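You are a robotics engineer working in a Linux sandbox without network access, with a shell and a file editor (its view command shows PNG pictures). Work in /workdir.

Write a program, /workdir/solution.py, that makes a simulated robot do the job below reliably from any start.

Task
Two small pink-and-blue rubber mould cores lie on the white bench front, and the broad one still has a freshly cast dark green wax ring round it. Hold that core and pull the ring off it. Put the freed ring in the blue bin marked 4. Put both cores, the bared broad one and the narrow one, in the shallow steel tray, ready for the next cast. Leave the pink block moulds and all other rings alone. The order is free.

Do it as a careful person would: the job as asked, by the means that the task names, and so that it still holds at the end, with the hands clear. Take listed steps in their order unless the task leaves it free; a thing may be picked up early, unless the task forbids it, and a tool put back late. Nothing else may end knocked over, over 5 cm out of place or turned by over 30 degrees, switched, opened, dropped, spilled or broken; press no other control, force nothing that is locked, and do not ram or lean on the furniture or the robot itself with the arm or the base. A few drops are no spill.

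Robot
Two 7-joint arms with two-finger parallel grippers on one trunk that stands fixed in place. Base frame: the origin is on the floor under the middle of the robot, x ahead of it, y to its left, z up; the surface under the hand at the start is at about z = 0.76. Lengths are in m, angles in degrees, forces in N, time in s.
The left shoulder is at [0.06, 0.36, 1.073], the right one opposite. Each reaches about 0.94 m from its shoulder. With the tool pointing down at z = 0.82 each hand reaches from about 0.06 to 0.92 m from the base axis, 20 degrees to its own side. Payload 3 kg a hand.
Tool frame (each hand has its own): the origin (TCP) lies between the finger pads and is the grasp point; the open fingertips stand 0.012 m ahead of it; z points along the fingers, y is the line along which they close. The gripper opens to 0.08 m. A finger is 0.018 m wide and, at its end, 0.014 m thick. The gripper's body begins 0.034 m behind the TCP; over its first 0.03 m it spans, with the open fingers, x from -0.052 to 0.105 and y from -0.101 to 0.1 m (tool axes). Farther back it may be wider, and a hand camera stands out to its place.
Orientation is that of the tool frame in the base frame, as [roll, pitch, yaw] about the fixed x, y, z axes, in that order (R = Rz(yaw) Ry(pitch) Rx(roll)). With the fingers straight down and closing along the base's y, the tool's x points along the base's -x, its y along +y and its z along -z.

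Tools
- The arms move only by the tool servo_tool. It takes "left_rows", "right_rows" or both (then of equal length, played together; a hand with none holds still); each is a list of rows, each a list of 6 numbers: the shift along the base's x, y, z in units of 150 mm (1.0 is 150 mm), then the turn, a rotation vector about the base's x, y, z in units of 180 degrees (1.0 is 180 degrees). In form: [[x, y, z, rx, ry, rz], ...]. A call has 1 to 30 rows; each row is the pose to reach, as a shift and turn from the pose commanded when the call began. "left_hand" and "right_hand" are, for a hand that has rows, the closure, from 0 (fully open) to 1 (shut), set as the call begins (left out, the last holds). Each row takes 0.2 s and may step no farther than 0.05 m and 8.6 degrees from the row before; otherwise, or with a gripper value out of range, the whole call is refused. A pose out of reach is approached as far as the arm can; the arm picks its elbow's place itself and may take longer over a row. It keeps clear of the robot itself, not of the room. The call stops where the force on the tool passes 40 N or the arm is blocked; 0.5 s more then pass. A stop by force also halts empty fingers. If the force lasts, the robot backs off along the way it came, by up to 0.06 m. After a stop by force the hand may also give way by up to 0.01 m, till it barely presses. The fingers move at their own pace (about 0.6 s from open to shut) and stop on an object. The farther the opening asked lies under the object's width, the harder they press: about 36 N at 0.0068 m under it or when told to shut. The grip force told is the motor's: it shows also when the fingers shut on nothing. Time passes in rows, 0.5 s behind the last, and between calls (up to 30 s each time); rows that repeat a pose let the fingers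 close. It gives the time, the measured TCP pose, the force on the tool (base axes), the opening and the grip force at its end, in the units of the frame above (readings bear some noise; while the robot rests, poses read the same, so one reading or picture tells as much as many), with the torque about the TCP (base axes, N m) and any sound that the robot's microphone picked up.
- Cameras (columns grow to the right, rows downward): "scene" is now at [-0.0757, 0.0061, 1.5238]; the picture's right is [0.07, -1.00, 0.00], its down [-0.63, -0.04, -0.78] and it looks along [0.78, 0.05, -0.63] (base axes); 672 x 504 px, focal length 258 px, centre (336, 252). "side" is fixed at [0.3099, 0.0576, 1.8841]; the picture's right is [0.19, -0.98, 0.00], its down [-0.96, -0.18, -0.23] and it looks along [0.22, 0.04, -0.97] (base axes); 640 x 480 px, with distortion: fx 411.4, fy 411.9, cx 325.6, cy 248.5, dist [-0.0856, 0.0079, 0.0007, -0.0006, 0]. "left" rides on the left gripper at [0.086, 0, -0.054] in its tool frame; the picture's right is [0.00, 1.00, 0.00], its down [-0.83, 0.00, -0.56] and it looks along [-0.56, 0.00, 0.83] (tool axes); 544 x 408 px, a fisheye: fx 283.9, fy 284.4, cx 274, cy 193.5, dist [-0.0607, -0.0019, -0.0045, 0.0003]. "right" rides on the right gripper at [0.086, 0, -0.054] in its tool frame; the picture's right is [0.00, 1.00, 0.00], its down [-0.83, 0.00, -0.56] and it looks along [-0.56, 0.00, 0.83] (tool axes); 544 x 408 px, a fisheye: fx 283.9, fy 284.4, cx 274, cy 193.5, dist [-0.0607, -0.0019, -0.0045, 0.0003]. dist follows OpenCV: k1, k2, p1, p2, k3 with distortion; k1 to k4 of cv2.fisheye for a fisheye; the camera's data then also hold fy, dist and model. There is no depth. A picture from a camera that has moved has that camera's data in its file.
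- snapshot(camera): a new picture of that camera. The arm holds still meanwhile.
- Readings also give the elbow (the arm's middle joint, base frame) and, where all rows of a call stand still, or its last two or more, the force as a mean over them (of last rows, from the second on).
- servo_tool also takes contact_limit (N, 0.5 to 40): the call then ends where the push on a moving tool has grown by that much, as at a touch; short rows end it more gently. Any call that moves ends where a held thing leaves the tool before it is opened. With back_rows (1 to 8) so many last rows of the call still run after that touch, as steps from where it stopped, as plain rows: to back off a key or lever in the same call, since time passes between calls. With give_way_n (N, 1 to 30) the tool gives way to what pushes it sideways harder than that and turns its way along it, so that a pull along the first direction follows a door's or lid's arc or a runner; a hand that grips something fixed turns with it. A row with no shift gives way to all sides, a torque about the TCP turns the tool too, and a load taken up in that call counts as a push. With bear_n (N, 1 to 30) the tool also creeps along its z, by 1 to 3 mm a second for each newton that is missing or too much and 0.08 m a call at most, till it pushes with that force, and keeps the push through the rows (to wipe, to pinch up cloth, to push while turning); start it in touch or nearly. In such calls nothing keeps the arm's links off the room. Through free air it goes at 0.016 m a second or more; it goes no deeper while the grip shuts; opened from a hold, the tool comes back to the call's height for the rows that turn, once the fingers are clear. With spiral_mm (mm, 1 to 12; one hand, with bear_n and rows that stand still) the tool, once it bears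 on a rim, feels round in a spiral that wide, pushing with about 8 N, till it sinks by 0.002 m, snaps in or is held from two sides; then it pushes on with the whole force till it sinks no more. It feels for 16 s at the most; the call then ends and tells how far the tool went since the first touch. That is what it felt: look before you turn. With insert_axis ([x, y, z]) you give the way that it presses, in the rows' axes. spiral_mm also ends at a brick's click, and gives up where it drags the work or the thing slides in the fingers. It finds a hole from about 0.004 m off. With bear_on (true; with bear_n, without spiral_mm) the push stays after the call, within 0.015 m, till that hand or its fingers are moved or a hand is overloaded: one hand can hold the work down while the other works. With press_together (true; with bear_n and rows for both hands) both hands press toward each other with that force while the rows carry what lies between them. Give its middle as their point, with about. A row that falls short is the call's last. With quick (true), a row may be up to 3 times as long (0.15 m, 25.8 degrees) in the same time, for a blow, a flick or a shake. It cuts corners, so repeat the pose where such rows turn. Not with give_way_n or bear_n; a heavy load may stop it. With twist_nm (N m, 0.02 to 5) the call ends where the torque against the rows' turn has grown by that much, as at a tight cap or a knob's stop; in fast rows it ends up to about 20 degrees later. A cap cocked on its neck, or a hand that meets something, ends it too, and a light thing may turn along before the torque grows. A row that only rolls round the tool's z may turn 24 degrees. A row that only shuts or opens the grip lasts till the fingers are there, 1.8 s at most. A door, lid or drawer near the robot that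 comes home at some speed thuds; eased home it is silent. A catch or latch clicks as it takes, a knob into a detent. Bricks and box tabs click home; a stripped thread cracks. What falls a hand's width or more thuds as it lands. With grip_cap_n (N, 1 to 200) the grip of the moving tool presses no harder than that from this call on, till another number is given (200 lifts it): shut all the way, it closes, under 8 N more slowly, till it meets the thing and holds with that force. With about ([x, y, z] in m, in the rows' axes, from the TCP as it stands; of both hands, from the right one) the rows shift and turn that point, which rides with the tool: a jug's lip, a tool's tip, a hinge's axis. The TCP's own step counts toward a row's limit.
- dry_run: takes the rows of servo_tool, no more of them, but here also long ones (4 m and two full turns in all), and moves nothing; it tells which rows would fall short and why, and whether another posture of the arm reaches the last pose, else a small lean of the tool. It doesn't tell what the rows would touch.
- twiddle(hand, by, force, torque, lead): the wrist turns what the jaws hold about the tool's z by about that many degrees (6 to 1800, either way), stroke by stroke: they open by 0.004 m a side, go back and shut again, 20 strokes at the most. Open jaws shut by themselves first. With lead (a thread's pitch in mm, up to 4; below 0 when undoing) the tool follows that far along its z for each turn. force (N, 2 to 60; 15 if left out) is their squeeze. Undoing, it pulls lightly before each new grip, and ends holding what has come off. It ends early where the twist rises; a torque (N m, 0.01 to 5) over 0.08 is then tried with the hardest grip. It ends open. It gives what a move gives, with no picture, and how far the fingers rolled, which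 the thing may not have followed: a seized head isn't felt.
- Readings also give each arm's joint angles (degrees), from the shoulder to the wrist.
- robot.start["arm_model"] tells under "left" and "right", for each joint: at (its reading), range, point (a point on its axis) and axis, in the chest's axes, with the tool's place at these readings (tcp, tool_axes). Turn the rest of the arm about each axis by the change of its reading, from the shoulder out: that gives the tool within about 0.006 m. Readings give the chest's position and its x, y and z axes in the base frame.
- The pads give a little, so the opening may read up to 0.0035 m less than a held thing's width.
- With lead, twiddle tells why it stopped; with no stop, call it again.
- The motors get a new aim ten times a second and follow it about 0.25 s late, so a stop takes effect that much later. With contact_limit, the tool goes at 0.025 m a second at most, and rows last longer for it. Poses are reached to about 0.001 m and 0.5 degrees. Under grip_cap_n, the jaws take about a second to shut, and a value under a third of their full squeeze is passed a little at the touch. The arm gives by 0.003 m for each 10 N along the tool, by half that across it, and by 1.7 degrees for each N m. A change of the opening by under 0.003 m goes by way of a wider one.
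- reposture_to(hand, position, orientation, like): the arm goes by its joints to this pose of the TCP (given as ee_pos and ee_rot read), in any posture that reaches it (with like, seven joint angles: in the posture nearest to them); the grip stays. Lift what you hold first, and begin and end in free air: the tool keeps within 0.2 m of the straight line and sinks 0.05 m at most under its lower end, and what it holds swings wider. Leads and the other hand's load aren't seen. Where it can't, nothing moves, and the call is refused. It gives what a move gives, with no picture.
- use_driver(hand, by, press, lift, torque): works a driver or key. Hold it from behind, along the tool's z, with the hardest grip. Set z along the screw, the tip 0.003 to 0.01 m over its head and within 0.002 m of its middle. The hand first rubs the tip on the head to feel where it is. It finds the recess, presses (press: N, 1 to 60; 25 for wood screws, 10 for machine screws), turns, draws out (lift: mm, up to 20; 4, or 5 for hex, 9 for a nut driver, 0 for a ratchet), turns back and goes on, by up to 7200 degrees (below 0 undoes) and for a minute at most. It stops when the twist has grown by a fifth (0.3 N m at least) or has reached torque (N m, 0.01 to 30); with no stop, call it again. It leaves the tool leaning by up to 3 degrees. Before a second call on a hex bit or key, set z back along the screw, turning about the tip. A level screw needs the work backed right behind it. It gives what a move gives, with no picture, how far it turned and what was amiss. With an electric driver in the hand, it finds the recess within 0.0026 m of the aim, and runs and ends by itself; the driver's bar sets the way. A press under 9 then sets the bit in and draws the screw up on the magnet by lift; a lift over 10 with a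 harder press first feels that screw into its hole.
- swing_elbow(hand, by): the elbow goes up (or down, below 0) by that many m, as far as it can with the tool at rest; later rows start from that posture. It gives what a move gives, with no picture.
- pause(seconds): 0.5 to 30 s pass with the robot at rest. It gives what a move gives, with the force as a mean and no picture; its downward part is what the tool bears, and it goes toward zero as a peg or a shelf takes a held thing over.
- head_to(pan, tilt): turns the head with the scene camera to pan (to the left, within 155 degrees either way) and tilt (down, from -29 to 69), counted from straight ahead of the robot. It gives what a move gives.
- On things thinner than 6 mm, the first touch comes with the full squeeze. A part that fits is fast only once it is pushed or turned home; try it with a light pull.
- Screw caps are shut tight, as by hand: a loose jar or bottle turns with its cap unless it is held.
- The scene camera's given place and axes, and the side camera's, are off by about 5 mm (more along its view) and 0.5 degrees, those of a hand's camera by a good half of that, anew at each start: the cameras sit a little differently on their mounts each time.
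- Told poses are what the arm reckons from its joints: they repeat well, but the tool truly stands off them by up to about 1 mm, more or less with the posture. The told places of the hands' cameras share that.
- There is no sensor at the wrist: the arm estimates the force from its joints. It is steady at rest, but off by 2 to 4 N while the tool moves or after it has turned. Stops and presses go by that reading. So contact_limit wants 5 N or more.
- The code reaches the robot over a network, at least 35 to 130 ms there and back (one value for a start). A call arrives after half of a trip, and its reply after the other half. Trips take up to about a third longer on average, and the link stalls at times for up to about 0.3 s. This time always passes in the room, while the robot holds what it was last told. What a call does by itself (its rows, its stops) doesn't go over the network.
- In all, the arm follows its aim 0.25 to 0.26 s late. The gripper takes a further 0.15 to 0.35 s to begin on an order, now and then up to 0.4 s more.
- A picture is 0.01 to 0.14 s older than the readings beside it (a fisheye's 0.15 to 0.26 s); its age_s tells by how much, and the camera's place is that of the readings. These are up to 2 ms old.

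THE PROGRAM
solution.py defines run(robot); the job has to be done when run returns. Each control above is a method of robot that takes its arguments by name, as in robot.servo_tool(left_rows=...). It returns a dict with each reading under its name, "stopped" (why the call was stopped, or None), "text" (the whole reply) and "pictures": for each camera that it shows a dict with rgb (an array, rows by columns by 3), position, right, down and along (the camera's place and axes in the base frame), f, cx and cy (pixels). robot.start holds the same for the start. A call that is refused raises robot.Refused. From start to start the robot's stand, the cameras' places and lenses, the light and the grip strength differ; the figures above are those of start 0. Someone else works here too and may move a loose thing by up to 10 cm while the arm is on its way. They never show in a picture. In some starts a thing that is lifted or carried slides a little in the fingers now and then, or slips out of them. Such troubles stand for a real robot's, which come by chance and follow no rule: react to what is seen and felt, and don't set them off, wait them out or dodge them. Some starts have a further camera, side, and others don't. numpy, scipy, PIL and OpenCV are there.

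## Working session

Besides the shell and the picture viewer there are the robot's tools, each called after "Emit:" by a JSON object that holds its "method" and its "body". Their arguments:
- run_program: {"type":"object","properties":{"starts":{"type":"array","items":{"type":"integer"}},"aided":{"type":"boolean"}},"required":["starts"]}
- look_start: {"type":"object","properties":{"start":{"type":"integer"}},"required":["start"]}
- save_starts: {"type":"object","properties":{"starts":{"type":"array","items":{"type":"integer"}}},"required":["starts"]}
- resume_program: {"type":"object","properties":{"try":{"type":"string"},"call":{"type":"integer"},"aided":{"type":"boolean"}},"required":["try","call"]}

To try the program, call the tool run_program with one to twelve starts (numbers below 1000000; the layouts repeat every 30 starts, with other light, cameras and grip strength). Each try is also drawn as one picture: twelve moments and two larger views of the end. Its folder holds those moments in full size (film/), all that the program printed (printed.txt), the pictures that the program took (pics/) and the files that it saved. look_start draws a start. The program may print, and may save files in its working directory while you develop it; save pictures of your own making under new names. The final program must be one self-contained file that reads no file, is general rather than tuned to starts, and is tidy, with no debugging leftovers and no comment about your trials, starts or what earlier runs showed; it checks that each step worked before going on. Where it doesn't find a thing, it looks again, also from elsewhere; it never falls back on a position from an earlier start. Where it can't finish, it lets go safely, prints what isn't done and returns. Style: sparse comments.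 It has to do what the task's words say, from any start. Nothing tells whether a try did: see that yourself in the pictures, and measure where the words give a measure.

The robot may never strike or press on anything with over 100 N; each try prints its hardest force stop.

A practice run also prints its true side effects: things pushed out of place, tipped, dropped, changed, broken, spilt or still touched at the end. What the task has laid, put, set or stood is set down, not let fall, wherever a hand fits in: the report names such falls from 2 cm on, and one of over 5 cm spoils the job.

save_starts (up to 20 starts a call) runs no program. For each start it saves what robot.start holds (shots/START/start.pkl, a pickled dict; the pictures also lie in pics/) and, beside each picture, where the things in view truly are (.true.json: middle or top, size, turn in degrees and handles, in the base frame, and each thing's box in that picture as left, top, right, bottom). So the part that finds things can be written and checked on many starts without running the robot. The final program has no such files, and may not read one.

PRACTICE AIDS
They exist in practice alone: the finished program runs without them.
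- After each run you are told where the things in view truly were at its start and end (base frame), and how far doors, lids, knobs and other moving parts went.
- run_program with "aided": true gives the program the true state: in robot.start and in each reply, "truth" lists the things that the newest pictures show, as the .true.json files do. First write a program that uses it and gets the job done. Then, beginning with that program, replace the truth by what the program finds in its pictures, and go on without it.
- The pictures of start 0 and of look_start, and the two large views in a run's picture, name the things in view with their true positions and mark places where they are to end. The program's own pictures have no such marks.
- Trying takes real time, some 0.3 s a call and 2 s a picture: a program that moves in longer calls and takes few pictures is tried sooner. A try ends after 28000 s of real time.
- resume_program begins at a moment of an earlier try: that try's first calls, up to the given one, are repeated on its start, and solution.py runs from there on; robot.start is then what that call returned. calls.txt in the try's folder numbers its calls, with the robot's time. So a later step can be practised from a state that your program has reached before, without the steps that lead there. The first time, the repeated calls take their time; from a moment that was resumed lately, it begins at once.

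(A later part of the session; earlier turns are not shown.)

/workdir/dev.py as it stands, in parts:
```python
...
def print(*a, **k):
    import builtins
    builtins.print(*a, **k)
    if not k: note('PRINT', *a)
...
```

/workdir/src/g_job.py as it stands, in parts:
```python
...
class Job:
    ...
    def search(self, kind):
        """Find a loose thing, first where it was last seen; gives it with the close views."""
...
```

Emit:
{"method": "run_program", "body": {"starts": [1030,1031,1032,1033,1034,1035,1036,1037,1038,1039,1040,1041]}}

```text
start 1030: the program ran to its end; ended at 209 s after 142 calls; force stops 0; side effects: none; picture: runs/019_start1030/film.png
truly, at the start (base frame, m): broad mould core middle [0.398, 0.008, 0.769], turned 22.0 degrees; freshly cast wax ring middle [0.402, 0.024, 0.772], turned 22.0 degrees; parts bin marked four top [0.78, -0.008, 0.864], turned -100.0 degrees; steel ring tray top [0.39, 0.22, 0.763], turned -90.0 degrees; narrow mould core middle [0.462, -0.074, 0.766], turned -79.0 degrees; emergency stop middle [0.605, -0.437, 1.057], slid to 0.0 (shut 0.0, open 0.007); back key middle [0.686, -0.347, 0.989], slid to -0.0 (shut 0.0, open 0.002); fan key middle [0.667, -0.368, 0.989], slid to -0.0 (shut 0.0, open 0.002); stop key middle [0.706, -0.325, 0.989], slid to -0.0 (shut 0.0, open 0.002); heat key middle [0.647, -0.39, 0.989], slid to -0.0 (shut 0.0, open 0.002); start key middle [0.726, -0.303, 0.989], slid to -0.0 (shut 0.0, open 0.002); time plus key middle [0.682, -0.343, 0.963], slid to -0.0 (shut 0.0, open 0.002); time minus key middle [0.662, -0.365, 0.963], slid to -0.0 (shut 0.0, open 0.002); temp minus key middle [0.702, -0.321, 0.963], slid to -0.0 (shut 0.0, open 0.002);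 zero key middle [0.643, -0.387, 0.963], slid to -0.0 (shut 0.0, open 0.002); temp plus key middle [0.721, -0.299, 0.963], slid to -0.0 (shut 0.0, open 0.002)
truly, at the end (base frame, m): broad mould core middle [0.397, 0.255, 0.769], turned -179.0 degrees; freshly cast wax ring middle [0.71, 0.006, 0.868], turned -173.0 degrees; parts bin marked four top [0.78, -0.008, 0.864], turned -100.0 degrees; steel ring tray top [0.39, 0.22, 0.763], turned -90.0 degrees; narrow mould core middle [0.391, 0.198, 0.769], turned -90.0 degrees; emergency stop middle [0.605, -0.437, 1.057], slid to 0.0 (shut 0.0, open 0.007); power switch middle [0.595, -0.428, 0.964], turned to 90.0 degrees (shut 0.0, open 90.0); heat key middle [0.647, -0.39, 0.989], slid to -0.0 (shut 0.0, open 0.002); zero key middle [0.643, -0.387, 0.963], slid to -0.0 (shut 0.0, open 0.002); work card middle [0.445, 0.486, 0.76], its own corners [[0.434, 0.576, 0.76], [0.364, 0.445, 0.761], [0.457, 0.396, 0.76], [0.526, 0.527, 0.76]], 100% lying open; sample case lid middle [0.374, 0.655, 0.789], turned to -0.0 degrees (shut 0.0, open 105.0); fan key middle [0.667, -0.368, 0.989], slid to -0.0 (shut 0.0, open 0.002); time minus key middle [0.662, -0.365, 0.963], slid to -0.0 (shut 0.0, open 0.002); sample case middle [0.375, 0.655, 0.773], turned -90.0 degrees; ring mould middle [0.507, 0.575, 0.77], turned -87.0 degrees; back key middle [0.686, -0.347, 0.989], slid to -0.0 (shut 0.0, open 0.002)
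truly, parts that move: emergency stop slides from 0 (shut) to 7 (open) mm: 0 at the start, 0 to 0 on the way, 0 at the end; back key slides from 0 (shut) to 2 (open) mm: -0 at the start, -0 to -0 on the way, -0 at the end; fan key slides from 0 (shut) to 2 (open) mm: -0 at the start, -0 to -0 on the way, -0 at the end; stop key slides from 0 (shut) to 2 (open) mm: -0 at the start, -0 to -0 on the way, -0 at the end; heat key slides from 0 (shut) to 2 (open) mm: -0 at the start, -0 to -0 on the way, -0 at the end; start key slides from 0 (shut) to 2 (open) mm: -0 at the start, -0 to -0 on the way, -0 at the end; time plus key slides from 0 (shut) to 2 (open) mm: -0 at the start, -0 to -0 on the way, -0 at the end; time minus key slides from 0 (shut) to 2 (open) mm: -0 at the start, -0 to -0 on the way, -0 at the end
Done.

start 1031: the program ran to its end; ended at 212 s after 141 calls; force stops 0; side effects: none; picture: runs/019_start1031/film.png
truly, at the start (base frame, m): broad mould core middle [0.448, -0.092, 0.769], turned 22.0 degrees; freshly cast wax ring middle [0.452, -0.076, 0.772], turned 22.0 degrees; parts bin marked four top [0.83, -0.108, 0.864], turned -100.0 degrees; steel ring tray top [0.44, 0.12, 0.763], turned -90.0 degrees; narrow mould core middle [0.512, -0.174, 0.766], turned -79.0 degrees; emergency stop middle [0.655, -0.537, 1.057], slid to 0.0 (shut 0.0, open 0.007); wax ring middle [0.823, 0.178, 0.896], turned -16.0 degrees; wax ring middle [0.796, 0.215, 0.885], turned -114.0 degrees; wax ring middle [0.828, 0.172, 0.89], turned -160.0 degrees; wax ring middle [0.822, 0.196, 0.896], turned 173.0 degrees; wax ring middle [0.815, 0.185, 0.881], turned -137.0 degrees; wax ring middle [0.817, 0.175, 0.883], turned 163.0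 degrees; wax ring middle [0.819, 0.207, 0.88], turned 97.0 degrees; wax ring middle [0.816, 0.154, 0.874], turned -95.0 degrees; wax ring middle [0.828, 0.21, 0.869], turned -102.0 degrees; wax ring middle [0.819, 0.191, 0.868], turned 2.0 degrees
truly, at the end (base frame, m): broad mould core middle [0.438, 0.141, 0.769], turned -179.0 degrees; freshly cast wax ring middle [0.761, -0.104, 0.868], turned -179.0 degrees; parts bin marked four top [0.83, -0.109, 0.864], turned -100.0 degrees; steel ring tray top [0.44, 0.12, 0.763], turned -90.0 degrees; narrow mould core middle [0.443, 0.094, 0.769], turned -90.0 degrees; emergency stop middle [0.655, -0.537, 1.057], slid to 0.0 (shut 0.0, open 0.007); sample case lid middle [0.424, 0.555, 0.789], turned to -0.0 degrees (shut 0.0, open 105.0); power switch middle [0.645, -0.528, 0.964], turned to 90.0 degrees (shut 0.0, open 90.0); sample case middle [0.425, 0.555, 0.773], turned -90.0 degrees; heat key middle [0.697, -0.49, 0.989], slid to -0.0 (shut 0.0, open 0.002); zero key middle [0.693, -0.487, 0.963], slid to -0.0 (shut 0.0, open 0.002); work card middle [0.495, 0.386, 0.76], its own corners [[0.484, 0.476, 0.76], [0.414, 0.345, 0.761], [0.507, 0.296, 0.76], [0.576, 0.427, 0.76]], 100% lying open; wax ring middle [0.569, 0.476, 0.776], turned -87.0 degrees; talc pouch middle [0.474, -0.296, 0.778]; ring mould middle [0.557, 0.475, 0.77], turned -87.0 degrees; mould top middle [0.545, 0.533, 0.769], turned -79.0 degrees
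truly, parts that move: emergency stop slides from 0 (shut) to 7 (open) mm: 0 at the start, 0 to 0 on the way, 0 at the end; power switch turns from 0 (shut) to 90 (open) degrees: 90 at the start, 90 to 90 on the way, 90 at the end; heat key slides from 0 (shut) to 2 (open) mm: -0 at the start, -0 to -0 on the way, -0 at the end; zero key slides from 0 (shut) to 2 (open) mm: -0 at the start, -0 to -0 on the way, -0 at the end; shallow bench drawer slides from 0 (shut) to 155 (open) mm: 0 at the start, 0 to 0 on the way, 0 at the end; sample case lid turns from 0 (shut) to 105 (open) degrees: -0 at the start, -0 to -0 on the way, -0 at the end
Done.

start 1032: the program ran to its end; ended at 216 s after 141 calls; force stops 0; side effects: none; picture: runs/019_start1032/film.png
truly, at the start (base frame, m): broad mould core middle [0.498, -0.042, 0.769], turned 22.0 degrees; freshly cast wax ring middle [0.502, -0.026, 0.772], turned 22.0 degrees; parts bin marked four top [0.88, -0.059, 0.864], turned -100.0 degrees; steel ring tray top [0.49, 0.17, 0.763], turned -90.0 degrees; narrow mould core middle [0.562, -0.124, 0.766], turned -79.0 degrees; emergency stop middle [0.705, -0.487, 1.057], slid to 0.0 (shut 0.0, open 0.007); fan key middle [0.766, -0.419, 0.989], slid to -0.0 (shut 0.0, open 0.002); heat key middle [0.747, -0.441, 0.989], slid to -0.0 (shut 0.0, open 0.002); back key middle [0.786, -0.397, 0.989], slid to -0.0 (shut 0.0, open 0.002); stop key middle [0.806, -0.375, 0.989], slid to -0.0 (shut 0.0, open 0.002); start key middle [0.826, -0.353, 0.989], slid to -0.0 (shut 0.0, open 0.002); time minus key middle [0.762, -0.415, 0.963], slid to -0.0 (shut 0.0, open 0.002); zero key middle [0.742, -0.437, 0.963], slid to -0.0 (shut 0.0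, open 0.002); time plus key middle [0.782, -0.393, 0.963], slid to -0.0 (shut 0.0, open 0.002); power switch middle [0.695, -0.478, 0.964], turned to 90.0 degrees (shut 0.0, open 90.0); temp minus key middle [0.802, -0.371, 0.963], slid to -0.0 (shut 0.0, open 0.002)
truly, at the end (base frame, m): broad mould core middle [0.5, 0.196, 0.769], turned -178.0 degrees; freshly cast wax ring middle [0.809, -0.055, 0.868], turned -177.0 degrees; parts bin marked four top [0.88, -0.059, 0.864], turned -100.0 degrees; steel ring tray top [0.49, 0.17, 0.763], turned -90.0 degrees; narrow mould core middle [0.49, 0.145, 0.769], turned -90.0 degrees; sample case lid middle [0.474, 0.605, 0.789], turned to -0.0 degrees (shut 0.0, open 105.0); emergency stop middle [0.705, -0.487, 1.057], slid to 0.0 (shut 0.0, open 0.007); sample case middle [0.475, 0.605, 0.773], turned -90.0 degrees; power switch middle [0.695, -0.478, 0.964], turned to 90.0 degrees (shut 0.0, open 90.0); work card middle [0.545, 0.436, 0.76], its own corners [[0.534, 0.526, 0.76], [0.464, 0.395, 0.761], [0.557, 0.346, 0.76], [0.627, 0.476, 0.76]], 100% lying open; wax ring middle [0.619, 0.525, 0.776], turned -87.0 degrees; ring mould middle [0.608, 0.525, 0.77], turned -87.0 degrees; heat key middle [0.747, -0.441, 0.989], slid to -0.0 (shut 0.0, open 0.002); zero key middle [0.742, -0.437, 0.963], slid to -0.0 (shut 0.0, open 0.002); mould top middle [0.595, 0.583, 0.769], turned -79.0 degrees; talc pouch middle [0.524, -0.246, 0.778]
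truly, parts that move: emergency stop slides from 0 (shut) to 7 (open) mm: 0 at the start, 0 to 0 on the way, 0 at the end; fan key slides from 0 (shut) to 2 (open) mm: -0 at the start, -0 to -0 on the way, -0 at the end; heat key slides from 0 (shut) to 2 (open) mm: -0 at the start, -0 to -0 on the way, -0 at the end; back key slides from 0 (shut) to 2 (open) mm: -0 at the start, -0 to -0 on the way, -0 at the end; stop key slides from 0 (shut) to 2 (open) mm: -0 at the start, -0 to -0 on the way, -0 at the end; start key slides from 0 (shut) to 2 (open) mm: -0 at the start, -0 to -0 on the way, -0 at the end; time minus key slides from 0 (shut) to 2 (open) mm: -0 at the start, -0 to -0 on the way, -0 at the end; zero key slides from 0 (shut) to 2 (open) mm: -0 at the start, -0 to -0 on the way, -0 at the end
Done.

start 1033: the program ran to its end; ended at 215 s after 141 calls; force stops 0; side effects: none; picture: runs/019_start1033/film.png
truly, at the start (base frame, m): broad mould core middle [0.448, 0.008, 0.769], turned 22.0 degrees; freshly cast wax ring middle [0.452, 0.024, 0.772], turned 22.0 degrees; parts bin marked four top [0.83, -0.008, 0.864], turned -100.0 degrees; steel ring tray top [0.44, 0.22, 0.763], turned -90.0 degrees; narrow mould core middle [0.512, -0.074, 0.766], turned -79.0 degrees; emergency stop middle [0.655, -0.437, 1.057], slid to 0.0 (shut 0.0, open 0.007); fan key middle [0.717, -0.368, 0.989], slid to -0.0 (shut 0.0, open 0.002); back key middle [0.736, -0.347, 0.989], slid to -0.0 (shut 0.0, open 0.002); heat key middle [0.697, -0.39, 0.989], slid to -0.0 (shut 0.0, open 0.002); stop key middle [0.756, -0.325, 0.989], slid to -0.0 (shut 0.0, open 0.002); start key middle [0.776, -0.303, 0.989], slid to -0.0 (shut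 0.0, open 0.002); time minus key middle [0.712, -0.365, 0.963], slid to -0.0 (shut 0.0, open 0.002); time plus key middle [0.732, -0.343, 0.963], slid to -0.0 (shut 0.0, open 0.002); zero key middle [0.693, -0.387, 0.963], slid to -0.0 (shut 0.0, open 0.002); temp minus key middle [0.752, -0.321, 0.963], slid to -0.0 (shut 0.0, open 0.002); temp plus key middle [0.771, -0.299, 0.963], slid to -0.0 (shut 0.0, open 0.002)
truly, at the end (base frame, m): broad mould core middle [0.448, 0.247, 0.769], turned -178.0 degrees; freshly cast wax ring middle [0.761, -0.005, 0.868], turned 180.0 degrees; parts bin marked four top [0.831, -0.008, 0.864], turned -100.0 degrees; steel ring tray top [0.44, 0.22, 0.763], turned -90.0 degrees; narrow mould core middle [0.441, 0.198, 0.769], turned -90.0 degrees; emergency stop middle [0.655, -0.437, 1.057], slid to 0.0 (shut 0.0, open 0.007); power switch middle [0.645, -0.428, 0.964], turned to 90.0 degrees (shut 0.0, open 90.0); sample case lid middle [0.424, 0.655, 0.789], turned to -0.0 degrees (shut 0.0, open 105.0); work card middle [0.495, 0.486, 0.76], its own corners [[0.484, 0.576, 0.76], [0.414, 0.445, 0.761], [0.507, 0.396, 0.76], [0.576, 0.527, 0.76]], 100% lying open; sample case middle [0.425, 0.655, 0.773], turned -90.0 degrees; heat key middle [0.697, -0.39, 0.989], slid to -0.0 (shut 0.0, open 0.002); zero key middle [0.693, -0.387, 0.963], slid to -0.0 (shut 0.0, open 0.002); wax ring middle [0.569, 0.576, 0.776], turned -87.0 degrees; ring mould middle [0.557, 0.575, 0.77], turned -87.0 degrees; fan key middle [0.717, -0.368, 0.989], slid to -0.0 (shut 0.0, open 0.002); time minus key middle [0.712, -0.365, 0.963], slid to -0.0 (shut 0.0, open 0.002)
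truly, parts that move: emergency stop slides from 0 (shut) to 7 (open) mm: 0 at the start, 0 to 0 on the way, 0 at the end; fan key slides from 0 (shut) to 2 (open) mm: -0 at the start, -0 to -0 on the way, -0 at the end; back key slides from 0 (shut) to 2 (open) mm: -0 at the start, -0 to -0 on the way, -0 at the end; heat key slides from 0 (shut) to 2 (open) mm: -0 at the start, -0 to -0 on the way, -0 at the end; stop key slides from 0 (shut) to 2 (open) mm: -0 at the start, -0 to -0 on the way, -0 at the end; start key slides from 0 (shut) to 2 (open) mm: -0 at the start, -0 to -0 on the way, -0 at the end; time minus key slides from 0 (shut) to 2 (open) mm: -0 at the start, -0 to -0 on the way, -0 at the end; time plus key slides from 0 (shut) to 2 (open) mm: -0 at the start, -0 to -0 on the way, -0 at the end
Done.

start 1034: the program ran to its end; ended at 203 s after 141 calls; force stops 0; side effects: none; picture: runs/019_start1034/film.png
truly, at the start (base frame, m): broad mould core middle [0.448, -0.042, 0.769], turned 22.0 degrees; freshly cast wax ring middle [0.452, -0.026, 0.772], turned 22.0 degrees; parts bin marked four top [0.83, -0.058, 0.864], turned -100.0 degrees; steel ring tray top [0.44, 0.17, 0.763], turned -90.0 degrees; narrow mould core middle [0.512, -0.124, 0.766], turned -79.0 degrees; emergency stop middle [0.655, -0.487, 1.057], slid to 0.0 (shut 0.0, open 0.007); heat key middle [0.697, -0.44, 0.989], slid to -0.0 (shut 0.0, open 0.002); fan key middle [0.717, -0.418, 0.989], slid to -0.0 (shut 0.0, open 0.002); back key middle [0.736, -0.397, 0.989], slid to -0.0 (shut 0.0, open 0.002); stop key middle [0.756, -0.375, 0.989], slid to -0.0 (shut 0.0, open 0.002); start key middle [0.776, -0.353, 0.989], slid to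 -0.0 (shut 0.0, open 0.002); zero key middle [0.693, -0.437, 0.963], slid to -0.0 (shut 0.0, open 0.002); time minus key middle [0.712, -0.415, 0.963], slid to -0.0 (shut 0.0, open 0.002); power switch middle [0.645, -0.478, 0.964], turned to 90.0 degrees (shut 0.0, open 90.0); time plus key middle [0.732, -0.393, 0.963], slid to -0.0 (shut 0.0, open 0.002); temp minus key middle [0.752, -0.371, 0.963], slid to -0.0 (shut 0.0, open 0.002)
truly, at the end (base frame, m): broad mould core middle [0.439, 0.195, 0.769], turned 178.0 degrees; freshly cast wax ring middle [0.76, -0.058, 0.868], turned -175.0 degrees; parts bin marked four top [0.83, -0.058, 0.864], turned -100.0 degrees; steel ring tray top [0.44, 0.17, 0.763], turned -90.0 degrees; narrow mould core middle [0.444, 0.143, 0.769], turned -90.0 degrees; emergency stop middle [0.655, -0.487, 1.057], slid to 0.0 (shut 0.0, open 0.007); power switch middle [0.645, -0.478, 0.964], turned to 90.0 degrees (shut 0.0, open 90.0); sample case lid middle [0.424, 0.605, 0.789], turned to -0.0 degrees (shut 0.0, open 105.0); sample case middle [0.425, 0.605, 0.773], turned -90.0 degrees; work card middle [0.495, 0.436, 0.76], its own corners [[0.484, 0.526, 0.76], [0.414, 0.395, 0.761], [0.507, 0.346, 0.76], [0.576, 0.477, 0.76]], 100% lying open; heat key middle [0.697, -0.44, 0.989], slid to -0.0 (shut 0.0, open 0.002); zero key middle [0.693, -0.437, 0.963], slid to -0.0 (shut 0.0, open 0.002); wax ring middle [0.569, 0.526, 0.776], turned -87.0 degrees; ring mould middle [0.557, 0.525, 0.77], turned -87.0 degrees; fan key middle [0.717, -0.418, 0.989], slid to -0.0 (shut 0.0, open 0.002); mould top middle [0.545, 0.583, 0.769], turned -79.0 degrees
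truly, parts that move: emergency stop slides from 0 (shut) to 7 (open) mm: 0 at the start, 0 to 0 on the way, 0 at the end; heat key slides from 0 (shut) to 2 (open) mm: -0 at the start, -0 to -0 on the way, -0 at the end; fan key slides from 0 (shut) to 2 (open) mm: -0 at the start, -0 to -0 on the way, -0 at the end; back key slides from 0 (shut) to 2 (open) mm: -0 at the start, -0 to -0 on the way, -0 at the end; stop key slides from 0 (shut) to 2 (open) mm: -0 at the start, -0 to -0 on the way, -0 at the end; start key slides from 0 (shut) to 2 (open) mm: -0 at the start, -0 to -0 on the way, -0 at the end; zero key slides from 0 (shut) to 2 (open) mm: -0 at the start, -0 to -0 on the way, -0 at the end; time minus key slides from 0 (shut) to 2 (open) mm: -0 at the start, -0 to -0 on the way, -0 at the end
Done.

start 1035: the program ran to its end; ended at 208 s after 142 calls; force stops 0; side effects: none; picture: runs/019_start1035/film.png
truly, at the start (base frame, m): broad mould core middle [0.398, 0.008, 0.769], turned 22.0 degrees; freshly cast wax ring middle [0.402, 0.024, 0.772], turned 22.0 degrees; parts bin marked four top [0.78, -0.008, 0.864], turned -100.0 degrees; steel ring tray top [0.39, 0.22, 0.763], turned -90.0 degrees; narrow mould core middle [0.462, -0.074, 0.766], turned -79.0 degrees; start key middle [0.726, -0.303, 0.989], slid to -0.0 (shut 0.0, open 0.002); emergency stop middle [0.605, -0.437, 1.057], slid to 0.0 (shut 0.0, open 0.007); stop key middle [0.706, -0.325, 0.989], slid to -0.0 (shut 0.0, open 0.002); back key middle [0.686, -0.347, 0.989], slid to -0.0 (shut 0.0, open 0.002); wax ring middle [0.773, 0.278, 0.896], turned -16.0 degrees; fan key middle [0.667, -0.368, 0.989], slid to -0.0 (shut 0.0, open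 0.002); temp plus key middle [0.721, -0.299, 0.963], slid to -0.0 (shut 0.0, open 0.002); wax ring middle [0.778, 0.272, 0.89], turned -160.0 degrees; wax ring middle [0.746, 0.315, 0.885], turned -114.0 degrees; temp minus key middle [0.702, -0.321, 0.963], slid to -0.0 (shut 0.0, open 0.002); wax ring middle [0.772, 0.296, 0.896], turned 173.0 degrees
truly, at the end (base frame, m): broad mould core middle [0.381, 0.247, 0.769], turned -179.0 degrees; freshly cast wax ring middle [0.711, -0.004, 0.868], turned 178.0 degrees; parts bin marked four top [0.78, -0.008, 0.864], turned -100.0 degrees; steel ring tray top [0.39, 0.22, 0.763], turned -90.0 degrees; narrow mould core middle [0.394, 0.199, 0.769], turned -91.0 degrees; emergency stop middle [0.605, -0.437, 1.057], slid to 0.0 (shut 0.0, open 0.007); power switch middle [0.595, -0.428, 0.964], turned to 90.0 degrees (shut 0.0, open 90.0); heat key middle [0.647, -0.39, 0.989], slid to -0.0 (shut 0.0, open 0.002); zero key middle [0.643, -0.387, 0.963], slid to -0.0 (shut 0.0, open 0.002); work card middle [0.445, 0.486, 0.76], its own corners [[0.434, 0.576, 0.76], [0.364, 0.445, 0.761], [0.457, 0.396, 0.76], [0.526, 0.527, 0.76]], 100% lying open; sample case lid middle [0.374, 0.655, 0.789], turned to -0.0 degrees (shut 0.0, open 105.0); fan key middle [0.667, -0.368, 0.989], slid to -0.0 (shut 0.0, open 0.002); time minus key middle [0.662, -0.365, 0.963], slid to -0.0 (shut 0.0, open 0.002); sample case middle [0.375, 0.655, 0.773], turned -90.0 degrees; ring mould middle [0.507, 0.575, 0.77], turned -87.0 degrees; back key middle [0.686, -0.347, 0.989], slid to -0.0 (shut 0.0, open 0.002)
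truly, parts that move: start key slides from 0 (shut) to 2 (open) mm: -0 at the start, -0 to -0 on the way, -0 at the end; emergency stop slides from 0 (shut) to 7 (open) mm: 0 at the start, 0 to 0 on the way, 0 at the end; stop key slides from 0 (shut) to 2 (open) mm: -0 at the start, -0 to -0 on the way, -0 at the end; back key slides from 0 (shut) to 2 (open) mm: -0 at the start, -0 to -0 on the way, -0 at the end; fan key slides from 0 (shut) to 2 (open) mm: -0 at the start, -0 to -0 on the way, -0 at the end; temp plus key slides from 0 (shut) to 2 (open) mm: -0 at the start, -0 to -0 on the way, -0 at the end; temp minus key slides from 0 (shut) to 2 (open) mm: -0 at the start, -0 to -0 on the way, -0 at the end; power switch turns from 0 (shut) to 90 (open) degrees: 90 at the start, 90 to 90 on the way, 90 at the end
Done.

start 1036: the program ran to its end; ended at 207 s after 141 calls; force stops 0; side effects: none; picture: runs/019_start1036/film.png
truly, at the start (base frame, m): broad mould core middle [0.448, -0.092, 0.769], turned 22.0 degrees; freshly cast wax ring middle [0.452, -0.076, 0.772], turned 22.0 degrees; parts bin marked four top [0.83, -0.109, 0.864], turned -100.0 degrees; steel ring tray top [0.44, 0.12, 0.763], turned -90.0 degrees; narrow mould core middle [0.512, -0.174, 0.766], turned -79.0 degrees; emergency stop middle [0.655, -0.537, 1.057], slid to 0.0 (shut 0.0, open 0.007); stop key middle [0.756, -0.425, 0.989], slid to -0.0 (shut 0.0, open 0.002); start key middle [0.776, -0.403, 0.989], slid to -0.0 (shut 0.0, open 0.002); back key middle [0.736, -0.447, 0.989], slid to -0.0 (shut 0.0, open 0.002); fan key middle [0.716, -0.469, 0.989], slid to -0.0 (shut 0.0, open 0.002); heat key middle [0.697, -0.491, 0.989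], slid to -0.0 (shut 0.0, open 0.002); temp minus key middle [0.752, -0.421, 0.963], slid to -0.0 (shut 0.0, open 0.002); temp plus key middle [0.771, -0.399, 0.963], slid to -0.0 (shut 0.0, open 0.002); time plus key middle [0.732, -0.443, 0.963], slid to -0.0 (shut 0.0, open 0.002); time minus key middle [0.712, -0.465, 0.963], slid to -0.0 (shut 0.0, open 0.002); zero key middle [0.692, -0.487, 0.963], slid to -0.0 (shut 0.0, open 0.002)
truly, at the end (base frame, m): broad mould core middle [0.448, 0.143, 0.769], turned -178.0 degrees; freshly cast wax ring middle [0.756, -0.104, 0.868], turned -178.0 degrees; parts bin marked four top [0.83, -0.109, 0.864], turned -100.0 degrees; steel ring tray top [0.44, 0.12, 0.763], turned -90.0 degrees; narrow mould core middle [0.439, 0.094, 0.769], turned -90.0 degrees; emergency stop middle [0.655, -0.537, 1.057], slid to 0.0 (shut 0.0, open 0.007); sample case lid middle [0.424, 0.555, 0.789], turned to -0.0 degrees (shut 0.0, open 105.0); power switch middle [0.645, -0.528, 0.964], turned to 90.0 degrees (shut 0.0, open 90.0); sample case middle [0.425, 0.555, 0.773], turned -90.0 degrees; heat key middle [0.697, -0.491, 0.989], slid to -0.0 (shut 0.0, open 0.002); zero key middle [0.692, -0.487, 0.963], slid to -0.0 (shut 0.0, open 0.002); work card middle [0.495, 0.386, 0.76], its own corners [[0.484, 0.476, 0.76], [0.414, 0.345, 0.761], [0.507, 0.296, 0.76], [0.577, 0.426, 0.76]], 100% lying open; wax ring middle [0.569, 0.475, 0.776], turned -87.0 degrees; talc pouch middle [0.474, -0.296, 0.778]; ring mould middle [0.558, 0.475, 0.77], turned -87.0 degrees; mould top middle [0.545, 0.533, 0.769], turned -79.0 degrees
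truly, parts that move: emergency stop slides from 0 (shut) to 7 (open) mm: 0 at the start, 0 to 0 on the way, 0 at the end; stop key slides from 0 (shut) to 2 (open) mm: -0 at the start, -0 to -0 on the way, -0 at the end; start key slides from 0 (shut) to 2 (open) mm: -0 at the start, -0 to -0 on the way, -0 at the end; back key slides from 0 (shut) to 2 (open) mm: -0 at the start, -0 to -0 on the way, -0 at the end; fan key slides from 0 (shut) to 2 (open) mm: -0 at the start, -0 to -0 on the way, -0 at the end; heat key slides from 0 (shut) to 2 (open) mm: -0 at the start, -0 to -0 on the way, -0 at the end; temp minus key slides from 0 (shut) to 2 (open) mm: -0 at the start, -0 to -0 on the way, -0 at the end; temp plus key slides from 0 (shut) to 2 (open) mm: -0 at the start, -0 to -0 on the way, -0 at the end
Done.

start 1037: the program ran to its end; ended at 220 s after 147 calls; force stops 0; side effects: none; picture: runs/019_start1037/film.png
truly, at the start (base frame, m): broad mould core middle [0.498, -0.042, 0.769], turned 22.0 degrees; freshly cast wax ring middle [0.502, -0.026, 0.772], turned 22.0 degrees; parts bin marked four top [0.88, -0.059, 0.864], turned -100.0 degrees; steel ring tray top [0.49, 0.17, 0.763], turned -90.0 degrees; narrow mould core middle [0.562, -0.124, 0.766], turned -79.0 degrees; emergency stop middle [0.705, -0.487, 1.057], slid to 0.0 (shut 0.0, open 0.007); stop key middle [0.806, -0.375, 0.989], slid to -0.0 (shut 0.0, open 0.002); back key middle [0.786, -0.397, 0.989], slid to -0.0 (shut 0.0, open 0.002); start key middle [0.826, -0.353, 0.989], slid to -0.0 (shut 0.0, open 0.002); fan key middle [0.766, -0.419, 0.989], slid to -0.0 (shut 0.0, open 0.002); heat key middle [0.747, -0.441, 0.989], slid to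 -0.0 (shut 0.0, open 0.002); temp minus key middle [0.802, -0.371, 0.963], slid to -0.0 (shut 0.0, open 0.002); time plus key middle [0.782, -0.393, 0.963], slid to -0.0 (shut 0.0, open 0.002); temp plus key middle [0.821, -0.349, 0.963], slid to -0.0 (shut 0.0, open 0.002); time minus key middle [0.762, -0.415, 0.963], slid to -0.0 (shut 0.0, open 0.002); zero key middle [0.742, -0.437, 0.963], slid to -0.0 (shut 0.0, open 0.002)
truly, at the end (base frame, m): broad mould core middle [0.5, 0.195, 0.769], turned 179.0 degrees; freshly cast wax ring middle [0.806, -0.056, 0.868], turned -157.0 degrees; parts bin marked four top [0.88, -0.059, 0.864], turned -100.0 degrees; steel ring tray top [0.49, 0.17, 0.763], turned -90.0 degrees; narrow mould core middle [0.49, 0.146, 0.769], turned -90.0 degrees; sample case lid middle [0.474, 0.605, 0.789], turned to -0.0 degrees (shut 0.0, open 105.0); emergency stop middle [0.705, -0.487, 1.057], slid to 0.0 (shut 0.0, open 0.007); sample case middle [0.475, 0.605, 0.773], turned -90.0 degrees; power switch middle [0.695, -0.478, 0.964], turned to 90.0 degrees (shut 0.0, open 90.0); work card middle [0.545, 0.436, 0.76], its own corners [[0.534, 0.526, 0.76], [0.464, 0.395, 0.761], [0.557, 0.346, 0.76], [0.627, 0.476, 0.76]], 100% lying open; wax ring middle [0.619, 0.525, 0.776], turned -87.0 degrees; ring mould middle [0.608, 0.525, 0.77], turned -87.0 degrees; heat key middle [0.747, -0.441, 0.989], slid to -0.0 (shut 0.0, open 0.002); zero key middle [0.742, -0.437, 0.963], slid to -0.0 (shut 0.0, open 0.002); mould top middle [0.595, 0.583, 0.769], turned -79.0 degrees; talc pouch middle [0.524, -0.246, 0.778]
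truly, parts that move: emergency stop slides from 0 (shut) to 7 (open) mm: 0 at the start, 0 to 0 on the way, 0 at the end; stop key slides from 0 (shut) to 2 (open) mm: -0 at the start, -0 to -0 on the way, -0 at the end; back key slides from 0 (shut) to 2 (open) mm: -0 at the start, -0 to -0 on the way, -0 at the end; start key slides from 0 (shut) to 2 (open) mm: -0 at the start, -0 to -0 on the way, -0 at the end; fan key slides from 0 (shut) to 2 (open) mm: -0 at the start, -0 to -0 on the way, -0 at the end; heat key slides from 0 (shut) to 2 (open) mm: -0 at the start, -0 to -0 on the way, -0 at the end; temp minus key slides from 0 (shut) to 2 (open) mm: -0 at the start, -0 to -0 on the way, -0 at the end; time plus key slides from 0 (shut) to 2 (open) mm: -0 at the start, -0 to -0 on the way, -0 at the end
Done.

start 1038: the program ran to its end; ended at 201 s after 141 calls; force stops 0; side effects: none; picture: runs/019_start1038/film.png
truly, at the start (base frame, m): broad mould core middle [0.448, 0.008, 0.769], turned 22.0 degrees; freshly cast wax ring middle [0.452, 0.024, 0.772], turned 22.0 degrees; parts bin marked four top [0.83, -0.008, 0.864], turned -100.0 degrees; steel ring tray top [0.44, 0.22, 0.763], turned -90.0 degrees; narrow mould core middle [0.512, -0.074, 0.766], turned -79.0 degrees; emergency stop middle [0.655, -0.437, 1.057], slid to 0.0 (shut 0.0, open 0.007); heat key middle [0.697, -0.39, 0.989], slid to -0.0 (shut 0.0, open 0.002); fan key middle [0.717, -0.368, 0.989], slid to -0.0 (shut 0.0, open 0.002); back key middle [0.736, -0.347, 0.989], slid to -0.0 (shut 0.0, open 0.002); stop key middle [0.756, -0.325, 0.989], slid to -0.0 (shut 0.0, open 0.002); zero key middle [0.693, -0.387, 0.963], slid to -0.0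 (shut 0.0, open 0.002); time minus key middle [0.712, -0.365, 0.963], slid to -0.0 (shut 0.0, open 0.002); start key middle [0.776, -0.303, 0.989], slid to -0.0 (shut 0.0, open 0.002); time plus key middle [0.732, -0.343, 0.963], slid to -0.0 (shut 0.0, open 0.002); power switch middle [0.645, -0.428, 0.964], turned to 90.0 degrees (shut 0.0, open 90.0); temp minus key middle [0.752, -0.321, 0.963], slid to -0.0 (shut 0.0, open 0.002)
truly, at the end (base frame, m): broad mould core middle [0.449, 0.241, 0.769], turned -179.0 degrees; freshly cast wax ring middle [0.761, -0.004, 0.868], turned 179.0 degrees; parts bin marked four top [0.83, -0.008, 0.864], turned -100.0 degrees; steel ring tray top [0.44, 0.22, 0.763], turned -90.0 degrees; narrow mould core middle [0.442, 0.194, 0.769], turned -90.0 degrees; emergency stop middle [0.655, -0.437, 1.057], slid to 0.0 (shut 0.0, open 0.007); power switch middle [0.645, -0.428, 0.964], turned to 90.0 degrees (shut 0.0, open 90.0); sample case lid middle [0.424, 0.655, 0.789], turned to -0.0 degrees (shut 0.0, open 105.0); work card middle [0.495, 0.486, 0.76], its own corners [[0.484, 0.576, 0.76], [0.414, 0.445, 0.761], [0.507, 0.396, 0.76], [0.576, 0.527, 0.76]], 100% lying open; sample case middle [0.425, 0.655, 0.773], turned -90.0 degrees; heat key middle [0.697, -0.39, 0.989], slid to -0.0 (shut 0.0, open 0.002); zero key middle [0.693, -0.387, 0.963], slid to -0.0 (shut 0.0, open 0.002); wax ring middle [0.569, 0.576, 0.776], turned -87.0 degrees; ring mould middle [0.557, 0.575, 0.77], turned -87.0 degrees; fan key middle [0.717, -0.368, 0.989], slid to -0.0 (shut 0.0, open 0.002); time minus key middle [0.712, -0.365, 0.963], slid to -0.0 (shut 0.0, open 0.002)
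truly, parts that move: emergency stop slides from 0 (shut) to 7 (open) mm: 0 at the start, 0 to 0 on the way, 0 at the end; heat key slides from 0 (shut) to 2 (open) mm: -0 at the start, -0 to -0 on the way, -0 at the end; fan key slides from 0 (shut) to 2 (open) mm: -0 at the start, -0 to -0 on the way, -0 at the end; back key slides from 0 (shut) to 2 (open) mm: -0 at the start, -0 to -0 on the way, -0 at the end; stop key slides from 0 (shut) to 2 (open) mm: -0 at the start, -0 to -0 on the way, -0 at the end; zero key slides from 0 (shut) to 2 (open) mm: -0 at the start, -0 to -0 on the way, -0 at the end; time minus key slides from 0 (shut) to 2 (open) mm: -0 at the start, -0 to -0 on the way, -0 at the end; start key slides from 0 (shut) to 2 (open) mm: -0 at the start, -0 to -0 on the way, -0 at the end
Done.

start 1039: the program ran to its end; ended at 207 s after 141 calls; force stops 0; side effects: none; picture: runs/019_start1039/film.png
truly, at the start (base frame, m): broad mould core middle [0.448, -0.042, 0.769], turned 22.0 degrees; freshly cast wax ring middle [0.452, -0.026, 0.772], turned 22.0 degrees; parts bin marked four top [0.83, -0.058, 0.864], turned -100.0 degrees; steel ring tray top [0.44, 0.17, 0.763], turned -90.0 degrees; narrow mould core middle [0.512, -0.124, 0.766], turned -79.0 degrees; emergency stop middle [0.655, -0.487, 1.057], slid to 0.0 (shut 0.0, open 0.007); heat key middle [0.697, -0.44, 0.989], slid to -0.0 (shut 0.0, open 0.002); fan key middle [0.717, -0.418, 0.989], slid to -0.0 (shut 0.0, open 0.002); back key middle [0.736, -0.397, 0.989], slid to -0.0 (shut 0.0, open 0.002); power switch middle [0.645, -0.478, 0.964], turned to 90.0 degrees (shut 0.0, open 90.0); stop key middle [0.756, -0.375, 0.989],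 slid to -0.0 (shut 0.0, open 0.002); zero key middle [0.693, -0.437, 0.963], slid to -0.0 (shut 0.0, open 0.002); time minus key middle [0.712, -0.415, 0.963], slid to -0.0 (shut 0.0, open 0.002); start key middle [0.776, -0.353, 0.989], slid to -0.0 (shut 0.0, open 0.002); time plus key middle [0.732, -0.393, 0.963], slid to -0.0 (shut 0.0, open 0.002); temp minus key middle [0.752, -0.371, 0.963], slid to -0.0 (shut 0.0, open 0.002)
truly, at the end (base frame, m): broad mould core middle [0.449, 0.203, 0.769], turned 178.0 degrees; freshly cast wax ring middle [0.761, -0.053, 0.868], turned -179.0 degrees; parts bin marked four top [0.83, -0.058, 0.864], turned -100.0 degrees; steel ring tray top [0.44, 0.17, 0.763], turned -90.0 degrees; narrow mould core middle [0.443, 0.147, 0.769], turned -91.0 degrees; emergency stop middle [0.655, -0.487, 1.057], slid to 0.0 (shut 0.0, open 0.007); power switch middle [0.645, -0.478, 0.964], turned to 90.0 degrees (shut 0.0, open 90.0); sample case lid middle [0.424, 0.605, 0.789], turned to -0.0 degrees (shut 0.0, open 105.0); sample case middle [0.425, 0.605, 0.773], turned -90.0 degrees; work card middle [0.495, 0.436, 0.76], its own corners [[0.484, 0.526, 0.76], [0.414, 0.395, 0.761], [0.507, 0.346, 0.76], [0.576, 0.477, 0.76]], 100% lying open; heat key middle [0.697, -0.44, 0.989], slid to -0.0 (shut 0.0, open 0.002); zero key middle [0.693, -0.437, 0.963], slid to -0.0 (shut 0.0, open 0.002); wax ring middle [0.569, 0.526, 0.776], turned -87.0 degrees; ring mould middle [0.557, 0.525, 0.77], turned -87.0 degrees; fan key middle [0.717, -0.418, 0.989], slid to -0.0 (shut 0.0, open 0.002); mould top middle [0.545, 0.583, 0.769], turned -79.0 degrees
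truly, parts that move: emergency stop slides from 0 (shut) to 7 (open) mm: 0 at the start, 0 to 0 on the way, 0 at the end; heat key slides from 0 (shut) to 2 (open) mm: -0 at the start, -0 to -0 on the way, -0 at the end; fan key slides from 0 (shut) to 2 (open) mm: -0 at the start, -0 to -0 on the way, -0 at the end; back key slides from 0 (shut) to 2 (open) mm: -0 at the start, -0 to -0 on the way, -0 at the end; power switch turns from 0 (shut) to 90 (open) degrees: 90 at the start, 90 to 90 on the way, 90 at the end; stop key slides from 0 (shut) to 2 (open) mm: -0 at the start, -0 to -0 on the way, -0 at the end; zero key slides from 0 (shut) to 2 (open) mm: -0 at the start, -0 to -0 on the way, -0 at the end; time minus key slides from 0 (shut) to 2 (open) mm: -0 at the start, -0 to -0 on the way, -0 at the end
Done.

start 1040: the program ran to its end; ended at 216 s after 141 calls; force stops 0; side effects: none; picture: runs/019_start1040/film.png
truly, at the start (base frame, m): broad mould core middle [0.498, -0.042, 0.769], turned 22.0 degrees; freshly cast wax ring middle [0.502, -0.026, 0.772], turned 22.0 degrees; parts bin marked four top [0.88, -0.059, 0.864], turned -100.0 degrees; steel ring tray top [0.49, 0.17, 0.763], turned -90.0 degrees; narrow mould core middle [0.562, -0.124, 0.766], turned -79.0 degrees; emergency stop middle [0.705, -0.487, 1.057], slid to 0.0 (shut 0.0, open 0.007); heat key middle [0.747, -0.441, 0.989], slid to -0.0 (shut 0.0, open 0.002); fan key middle [0.766, -0.419, 0.989], slid to -0.0 (shut 0.0, open 0.002); power switch middle [0.695, -0.478, 0.964], turned to 90.0 degrees (shut 0.0, open 90.0); back key middle [0.786, -0.397, 0.989], slid to -0.0 (shut 0.0, open 0.002); zero key middle [0.742, -0.437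, 0.963], slid to -0.0 (shut 0.0, open 0.002); time minus key middle [0.762, -0.415, 0.963], slid to -0.0 (shut 0.0, open 0.002); stop key middle [0.806, -0.375, 0.989], slid to -0.0 (shut 0.0, open 0.002); time plus key middle [0.782, -0.393, 0.963], slid to -0.0 (shut 0.0, open 0.002); start key middle [0.826, -0.353, 0.989], slid to -0.0 (shut 0.0, open 0.002); temp minus key middle [0.802, -0.371, 0.963], slid to -0.0 (shut 0.0, open 0.002)
truly, at the end (base frame, m): broad mould core middle [0.498, 0.195, 0.769], turned -178.0 degrees; freshly cast wax ring middle [0.811, -0.053, 0.868], turned -177.0 degrees; parts bin marked four top [0.88, -0.059, 0.864], turned -100.0 degrees; steel ring tray top [0.49, 0.17, 0.763], turned -90.0 degrees; narrow mould core middle [0.491, 0.144, 0.769], turned -90.0 degrees; sample case lid middle [0.474, 0.605, 0.789], turned to -0.0 degrees (shut 0.0, open 105.0); emergency stop middle [0.705, -0.487, 1.057], slid to 0.0 (shut 0.0, open 0.007); sample case middle [0.475, 0.605, 0.773], turned -90.0 degrees; power switch middle [0.695, -0.478, 0.964], turned to 90.0 degrees (shut 0.0, open 90.0); work card middle [0.545, 0.436, 0.76], its own corners [[0.534, 0.526, 0.76], [0.464, 0.395, 0.761], [0.557, 0.346, 0.76], [0.627, 0.476, 0.76]], 100% lying open; wax ring middle [0.619, 0.525, 0.776], turned -87.0 degrees; ring mould middle [0.608, 0.525, 0.77], turned -87.0 degrees; heat key middle [0.747, -0.441, 0.989], slid to -0.0 (shut 0.0, open 0.002); zero key middle [0.742, -0.437, 0.963], slid to -0.0 (shut 0.0, open 0.002); mould top middle [0.595, 0.583, 0.769], turned -79.0 degrees; talc pouch middle [0.524, -0.246, 0.778]
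truly, parts that move: emergency stop slides from 0 (shut) to 7 (open) mm: 0 at the start, 0 to 0 on the way, 0 at the end; heat key slides from 0 (shut) to 2 (open) mm: -0 at the start, -0 to -0 on the way, -0 at the end; fan key slides from 0 (shut) to 2 (open) mm: -0 at the start, -0 to -0 on the way, -0 at the end; power switch turns from 0 (shut) to 90 (open) degrees: 90 at the start, 90 to 90 on the way, 90 at the end; back key slides from 0 (shut) to 2 (open) mm: -0 at the start, -0 to -0 on the way, -0 at the end; zero key slides from 0 (shut) to 2 (open) mm: -0 at the start, -0 to -0 on the way, -0 at the end; time minus key slides from 0 (shut) to 2 (open) mm: -0 at the start, -0 to -0 on the way, -0 at the end; stop key slides from 0 (shut) to 2 (open) mm: -0 at the start, -0 to -0 on the way, -0 at the end
Done.

start 1041: the program ran to its end; ended at 200 s after 141 calls; force stops 0; side effects: none; picture: runs/019_start1041/film.png
truly, at the start (base frame, m): broad mould core middle [0.448, 0.008, 0.769], turned 22.0 degrees; freshly cast wax ring middle [0.452, 0.024, 0.772], turned 22.0 degrees; parts bin marked four top [0.83, -0.009, 0.864], turned -100.0 degrees; steel ring tray top [0.44, 0.22, 0.763], turned -90.0 degrees; narrow mould core middle [0.512, -0.074, 0.766], turned -79.0 degrees; emergency stop middle [0.655, -0.437, 1.057], slid to 0.0 (shut 0.0, open 0.007); heat key middle [0.697, -0.391, 0.989], slid to -0.0 (shut 0.0, open 0.002); fan key middle [0.716, -0.369, 0.989], slid to -0.0 (shut 0.0, open 0.002); back key middle [0.736, -0.347, 0.989], slid to -0.0 (shut 0.0, open 0.002); stop key middle [0.756, -0.325, 0.989], slid to -0.0 (shut 0.0, open 0.002); zero key middle [0.692, -0.387, 0.963], slid to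 -0.0 (shut 0.0, open 0.002); time minus key middle [0.712, -0.365, 0.963], slid to -0.0 (shut 0.0, open 0.002); power switch middle [0.645, -0.428, 0.964], turned to 90.0 degrees (shut 0.0, open 90.0); time plus key middle [0.732, -0.343, 0.963], slid to -0.0 (shut 0.0, open 0.002); start key middle [0.776, -0.303, 0.989], slid to -0.0 (shut 0.0, open 0.002); temp minus key middle [0.752, -0.321, 0.963], slid to -0.0 (shut 0.0, open 0.002)
truly, at the end (base frame, m): broad mould core middle [0.45, 0.255, 0.769], turned -179.0 degrees; freshly cast wax ring middle [0.76, -0.004, 0.868], turned -176.0 degrees; parts bin marked four top [0.83, -0.009, 0.864], turned -100.0 degrees; steel ring tray top [0.44, 0.221, 0.763], turned -90.0 degrees; narrow mould core middle [0.442, 0.197, 0.769], turned -90.0 degrees; emergency stop middle [0.655, -0.437, 1.057], slid to 0.0 (shut 0.0, open 0.007); power switch middle [0.645, -0.428, 0.964], turned to 90.0 degrees (shut 0.0, open 90.0); sample case lid middle [0.424, 0.655, 0.789], turned to -0.0 degrees (shut 0.0, open 105.0); work card middle [0.495, 0.486, 0.76], its own corners [[0.484, 0.576, 0.76], [0.414, 0.445, 0.761], [0.507, 0.396, 0.76], [0.577, 0.526, 0.76]], 100% lying open; sample case middle [0.425, 0.655, 0.773], turned -90.0 degrees; heat key middle [0.697, -0.391, 0.989], slid to -0.0 (shut 0.0, open 0.002); zero key middle [0.692, -0.387, 0.963], slid to -0.0 (shut 0.0, open 0.002); wax ring middle [0.569, 0.575, 0.776], turned -87.0 degrees; ring mould middle [0.558, 0.575, 0.77], turned -87.0 degrees; fan key middle [0.716, -0.369, 0.989], slid to -0.0 (shut 0.0, open 0.002); time minus key middle [0.712, -0.365, 0.963], slid to -0.0 (shut 0.0, open 0.002)
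truly, parts that move: emergency stop slides from 0 (shut) to 7 (open) mm: 0 at the start, 0 to 0 on the way, 0 at the end; heat key slides from 0 (shut) to 2 (open) mm: -0 at the start, -0 to -0 on the way, -0 at the end; fan key slides from 0 (shut) to 2 (open) mm: -0 at the start, -0 to -0 on the way, -0 at the end; back key slides from 0 (shut) to 2 (open) mm: -0 at the start, -0 to -0 on the way, -0 at the end; stop key slides from 0 (shut) to 2 (open) mm: -0 at the start, -0 to -0 on the way, -0 at the end; zero key slides from 0 (shut) to 2 (open) mm: -0 at the start, -0 to -0 on the way, -0 at the end; time minus key slides from 0 (shut) to 2 (open) mm: -0 at the start, -0 to -0 on the way, -0 at the end; power switch turns from 0 (shut) to 90 (open) degrees: 90 at the start, 90 to 90 on the way, 90 at the end
Done.
```

```bash
cd /workdir; cat > mg.py <<'E'
import re,glob,sys,numpy as np,collections
D=collections.defaultdict(list)
for d in sorted(sum((glob.glob(f'runs/{a}_start*') for a in sys.argv[1:]),[])):
    step=''
    for l in open(d+'/log.txt'):
        if l.startswith('STEP'): step=' '.join(l.split()[1:3])
        s=d.split('start')[1]
        if l.startswith(('again','held','inspect')):
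            m=re.search(r'(\w+) m=(\S+)',l)
            if m: D[step,l.split()[0],m[1]].append((float(m[2]),s))
        elif l.startswith('in tray'):
            for m in re.finditer(r'(\w+) m=(\S+)',l): D[step,'in tray',m[1]].append((float(m[2]),s))
        elif l.startswith('tray'): D[step,'tray',''].append((float(l.split()[-1]),s))
        elif l.startswith('bin again'):
            D[step,'bin again','score'].append((float(l.split()[-2]),s)); D[step,'bin again','off'].append((float(l.split()[-1]),s))
        elif l.startswith('new wax'): D[step,'new wax',''].append((float(l.split()[2]),s))
        elif 'TOUCH' in l: D[step,'touch',''].append((0,s))
for k,v in D.items():
    v.sort(); print(k,len(v),v[:2],np.median([x[0] for x in v]),v[-1])
E
python3 mg.py 019
```

```text
('', 'tray', '') 12 [(0.7544, '1036'), (0.7694, '1031')] 0.81165 (0.8524, '1030')
('narrow fetch', 'inspect', 'narrow') 12 [(1.0, '1030'), (1.0, '1031')] 1.0 (1.0, '1041')
('narrow fetch', 'again', 'narrow') 24 [(0.99, '1030'), (0.99, '1030')] 0.995 (1.0, '1041')
('narrow fetch', 'held', 'narrow') 12 [(0.97, '1030'), (0.97, '1031')] 0.97 (0.98, '1039')
('narrow tray_core', 'tray', '') 24 [(0.8106, '1032'), (0.8157, '1032')] 0.8289 (0.8446, '1034')
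('narrow tray_core', 'held', 'narrow') 12 [(0.83, '1030'), (0.83, '1034')] 0.845 (0.85, '1041')
('narrow tray_core', 'in tray', 'narrow') 12 [(0.96, '1032'), (0.97, '1030')] 0.97 (0.98, '1041')
('cast fetch', 'inspect', 'cast') 12 [(0.95, '1030'), (0.96, '1032')] 0.965 (0.97, '1041')
('cast fetch', 'again', 'cast') 24 [(0.94, '1030'), (0.95, '1032')] 0.96 (0.97, '1041')
('cast fetch', 'held', 'cast') 12 [(0.82, '1030'), (0.82, '1037')] 0.835 (0.86, '1041')
('cast pull_ring', 'held', 'cast') 36 [(0.82, '1037'), (0.82, '1039')] 0.89 (0.93, '1040')
('cast pull_ring', 'held', 'ring') 12 [(0.83, '1030'), (0.83, '1039')] 0.9 (0.95, '1038')
('ring bin_ring', 'bin again', 'score') 24 [(0.3938, '1039'), (0.4363, '1041')] 0.52355 (0.6294, '1037')
('ring bin_ring', 'bin again', 'off') 24 [(0.0009, '1041'), (0.0009, '1041')] 0.002 (0.0036, '1037')
('ring bin_ring', 'held', 'ring') 12 [(0.73, '1037'), (0.81, '1030')] 0.875 (0.9, '1031')
('ring bin_ring', 'new wax', '') 12 [(74.0, '1037'), (80.0, '1032')] 88.0 (107.0, '1031')
('broad tray_core', 'tray', '') 24 [(0.8166, '1032'), (0.8207, '1032')] 0.83135 (0.8503, '1034')
('broad tray_core', 'held', 'broad') 12 [(0.96, '1031'), (0.96, '1035')] 0.98 (0.99, '1034')
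('broad tray_core', 'in tray', 'narrow') 12 [(0.96, '1039'), (0.97, '1030')] 0.97 (0.98, '1041')
('broad tray_core', 'in tray', 'broad') 12 [(0.97, '1030'), (0.97, '1032')] 0.98 (0.99, '1041')
('narrow tray_core', 'touch', '') 1 [(0, '1034')] 0.0 (0, '1034')
('narrow fetch', 'inspect', 'cast') 1 [(0.96, '1037')] 0.96 (0.96, '1037')
```

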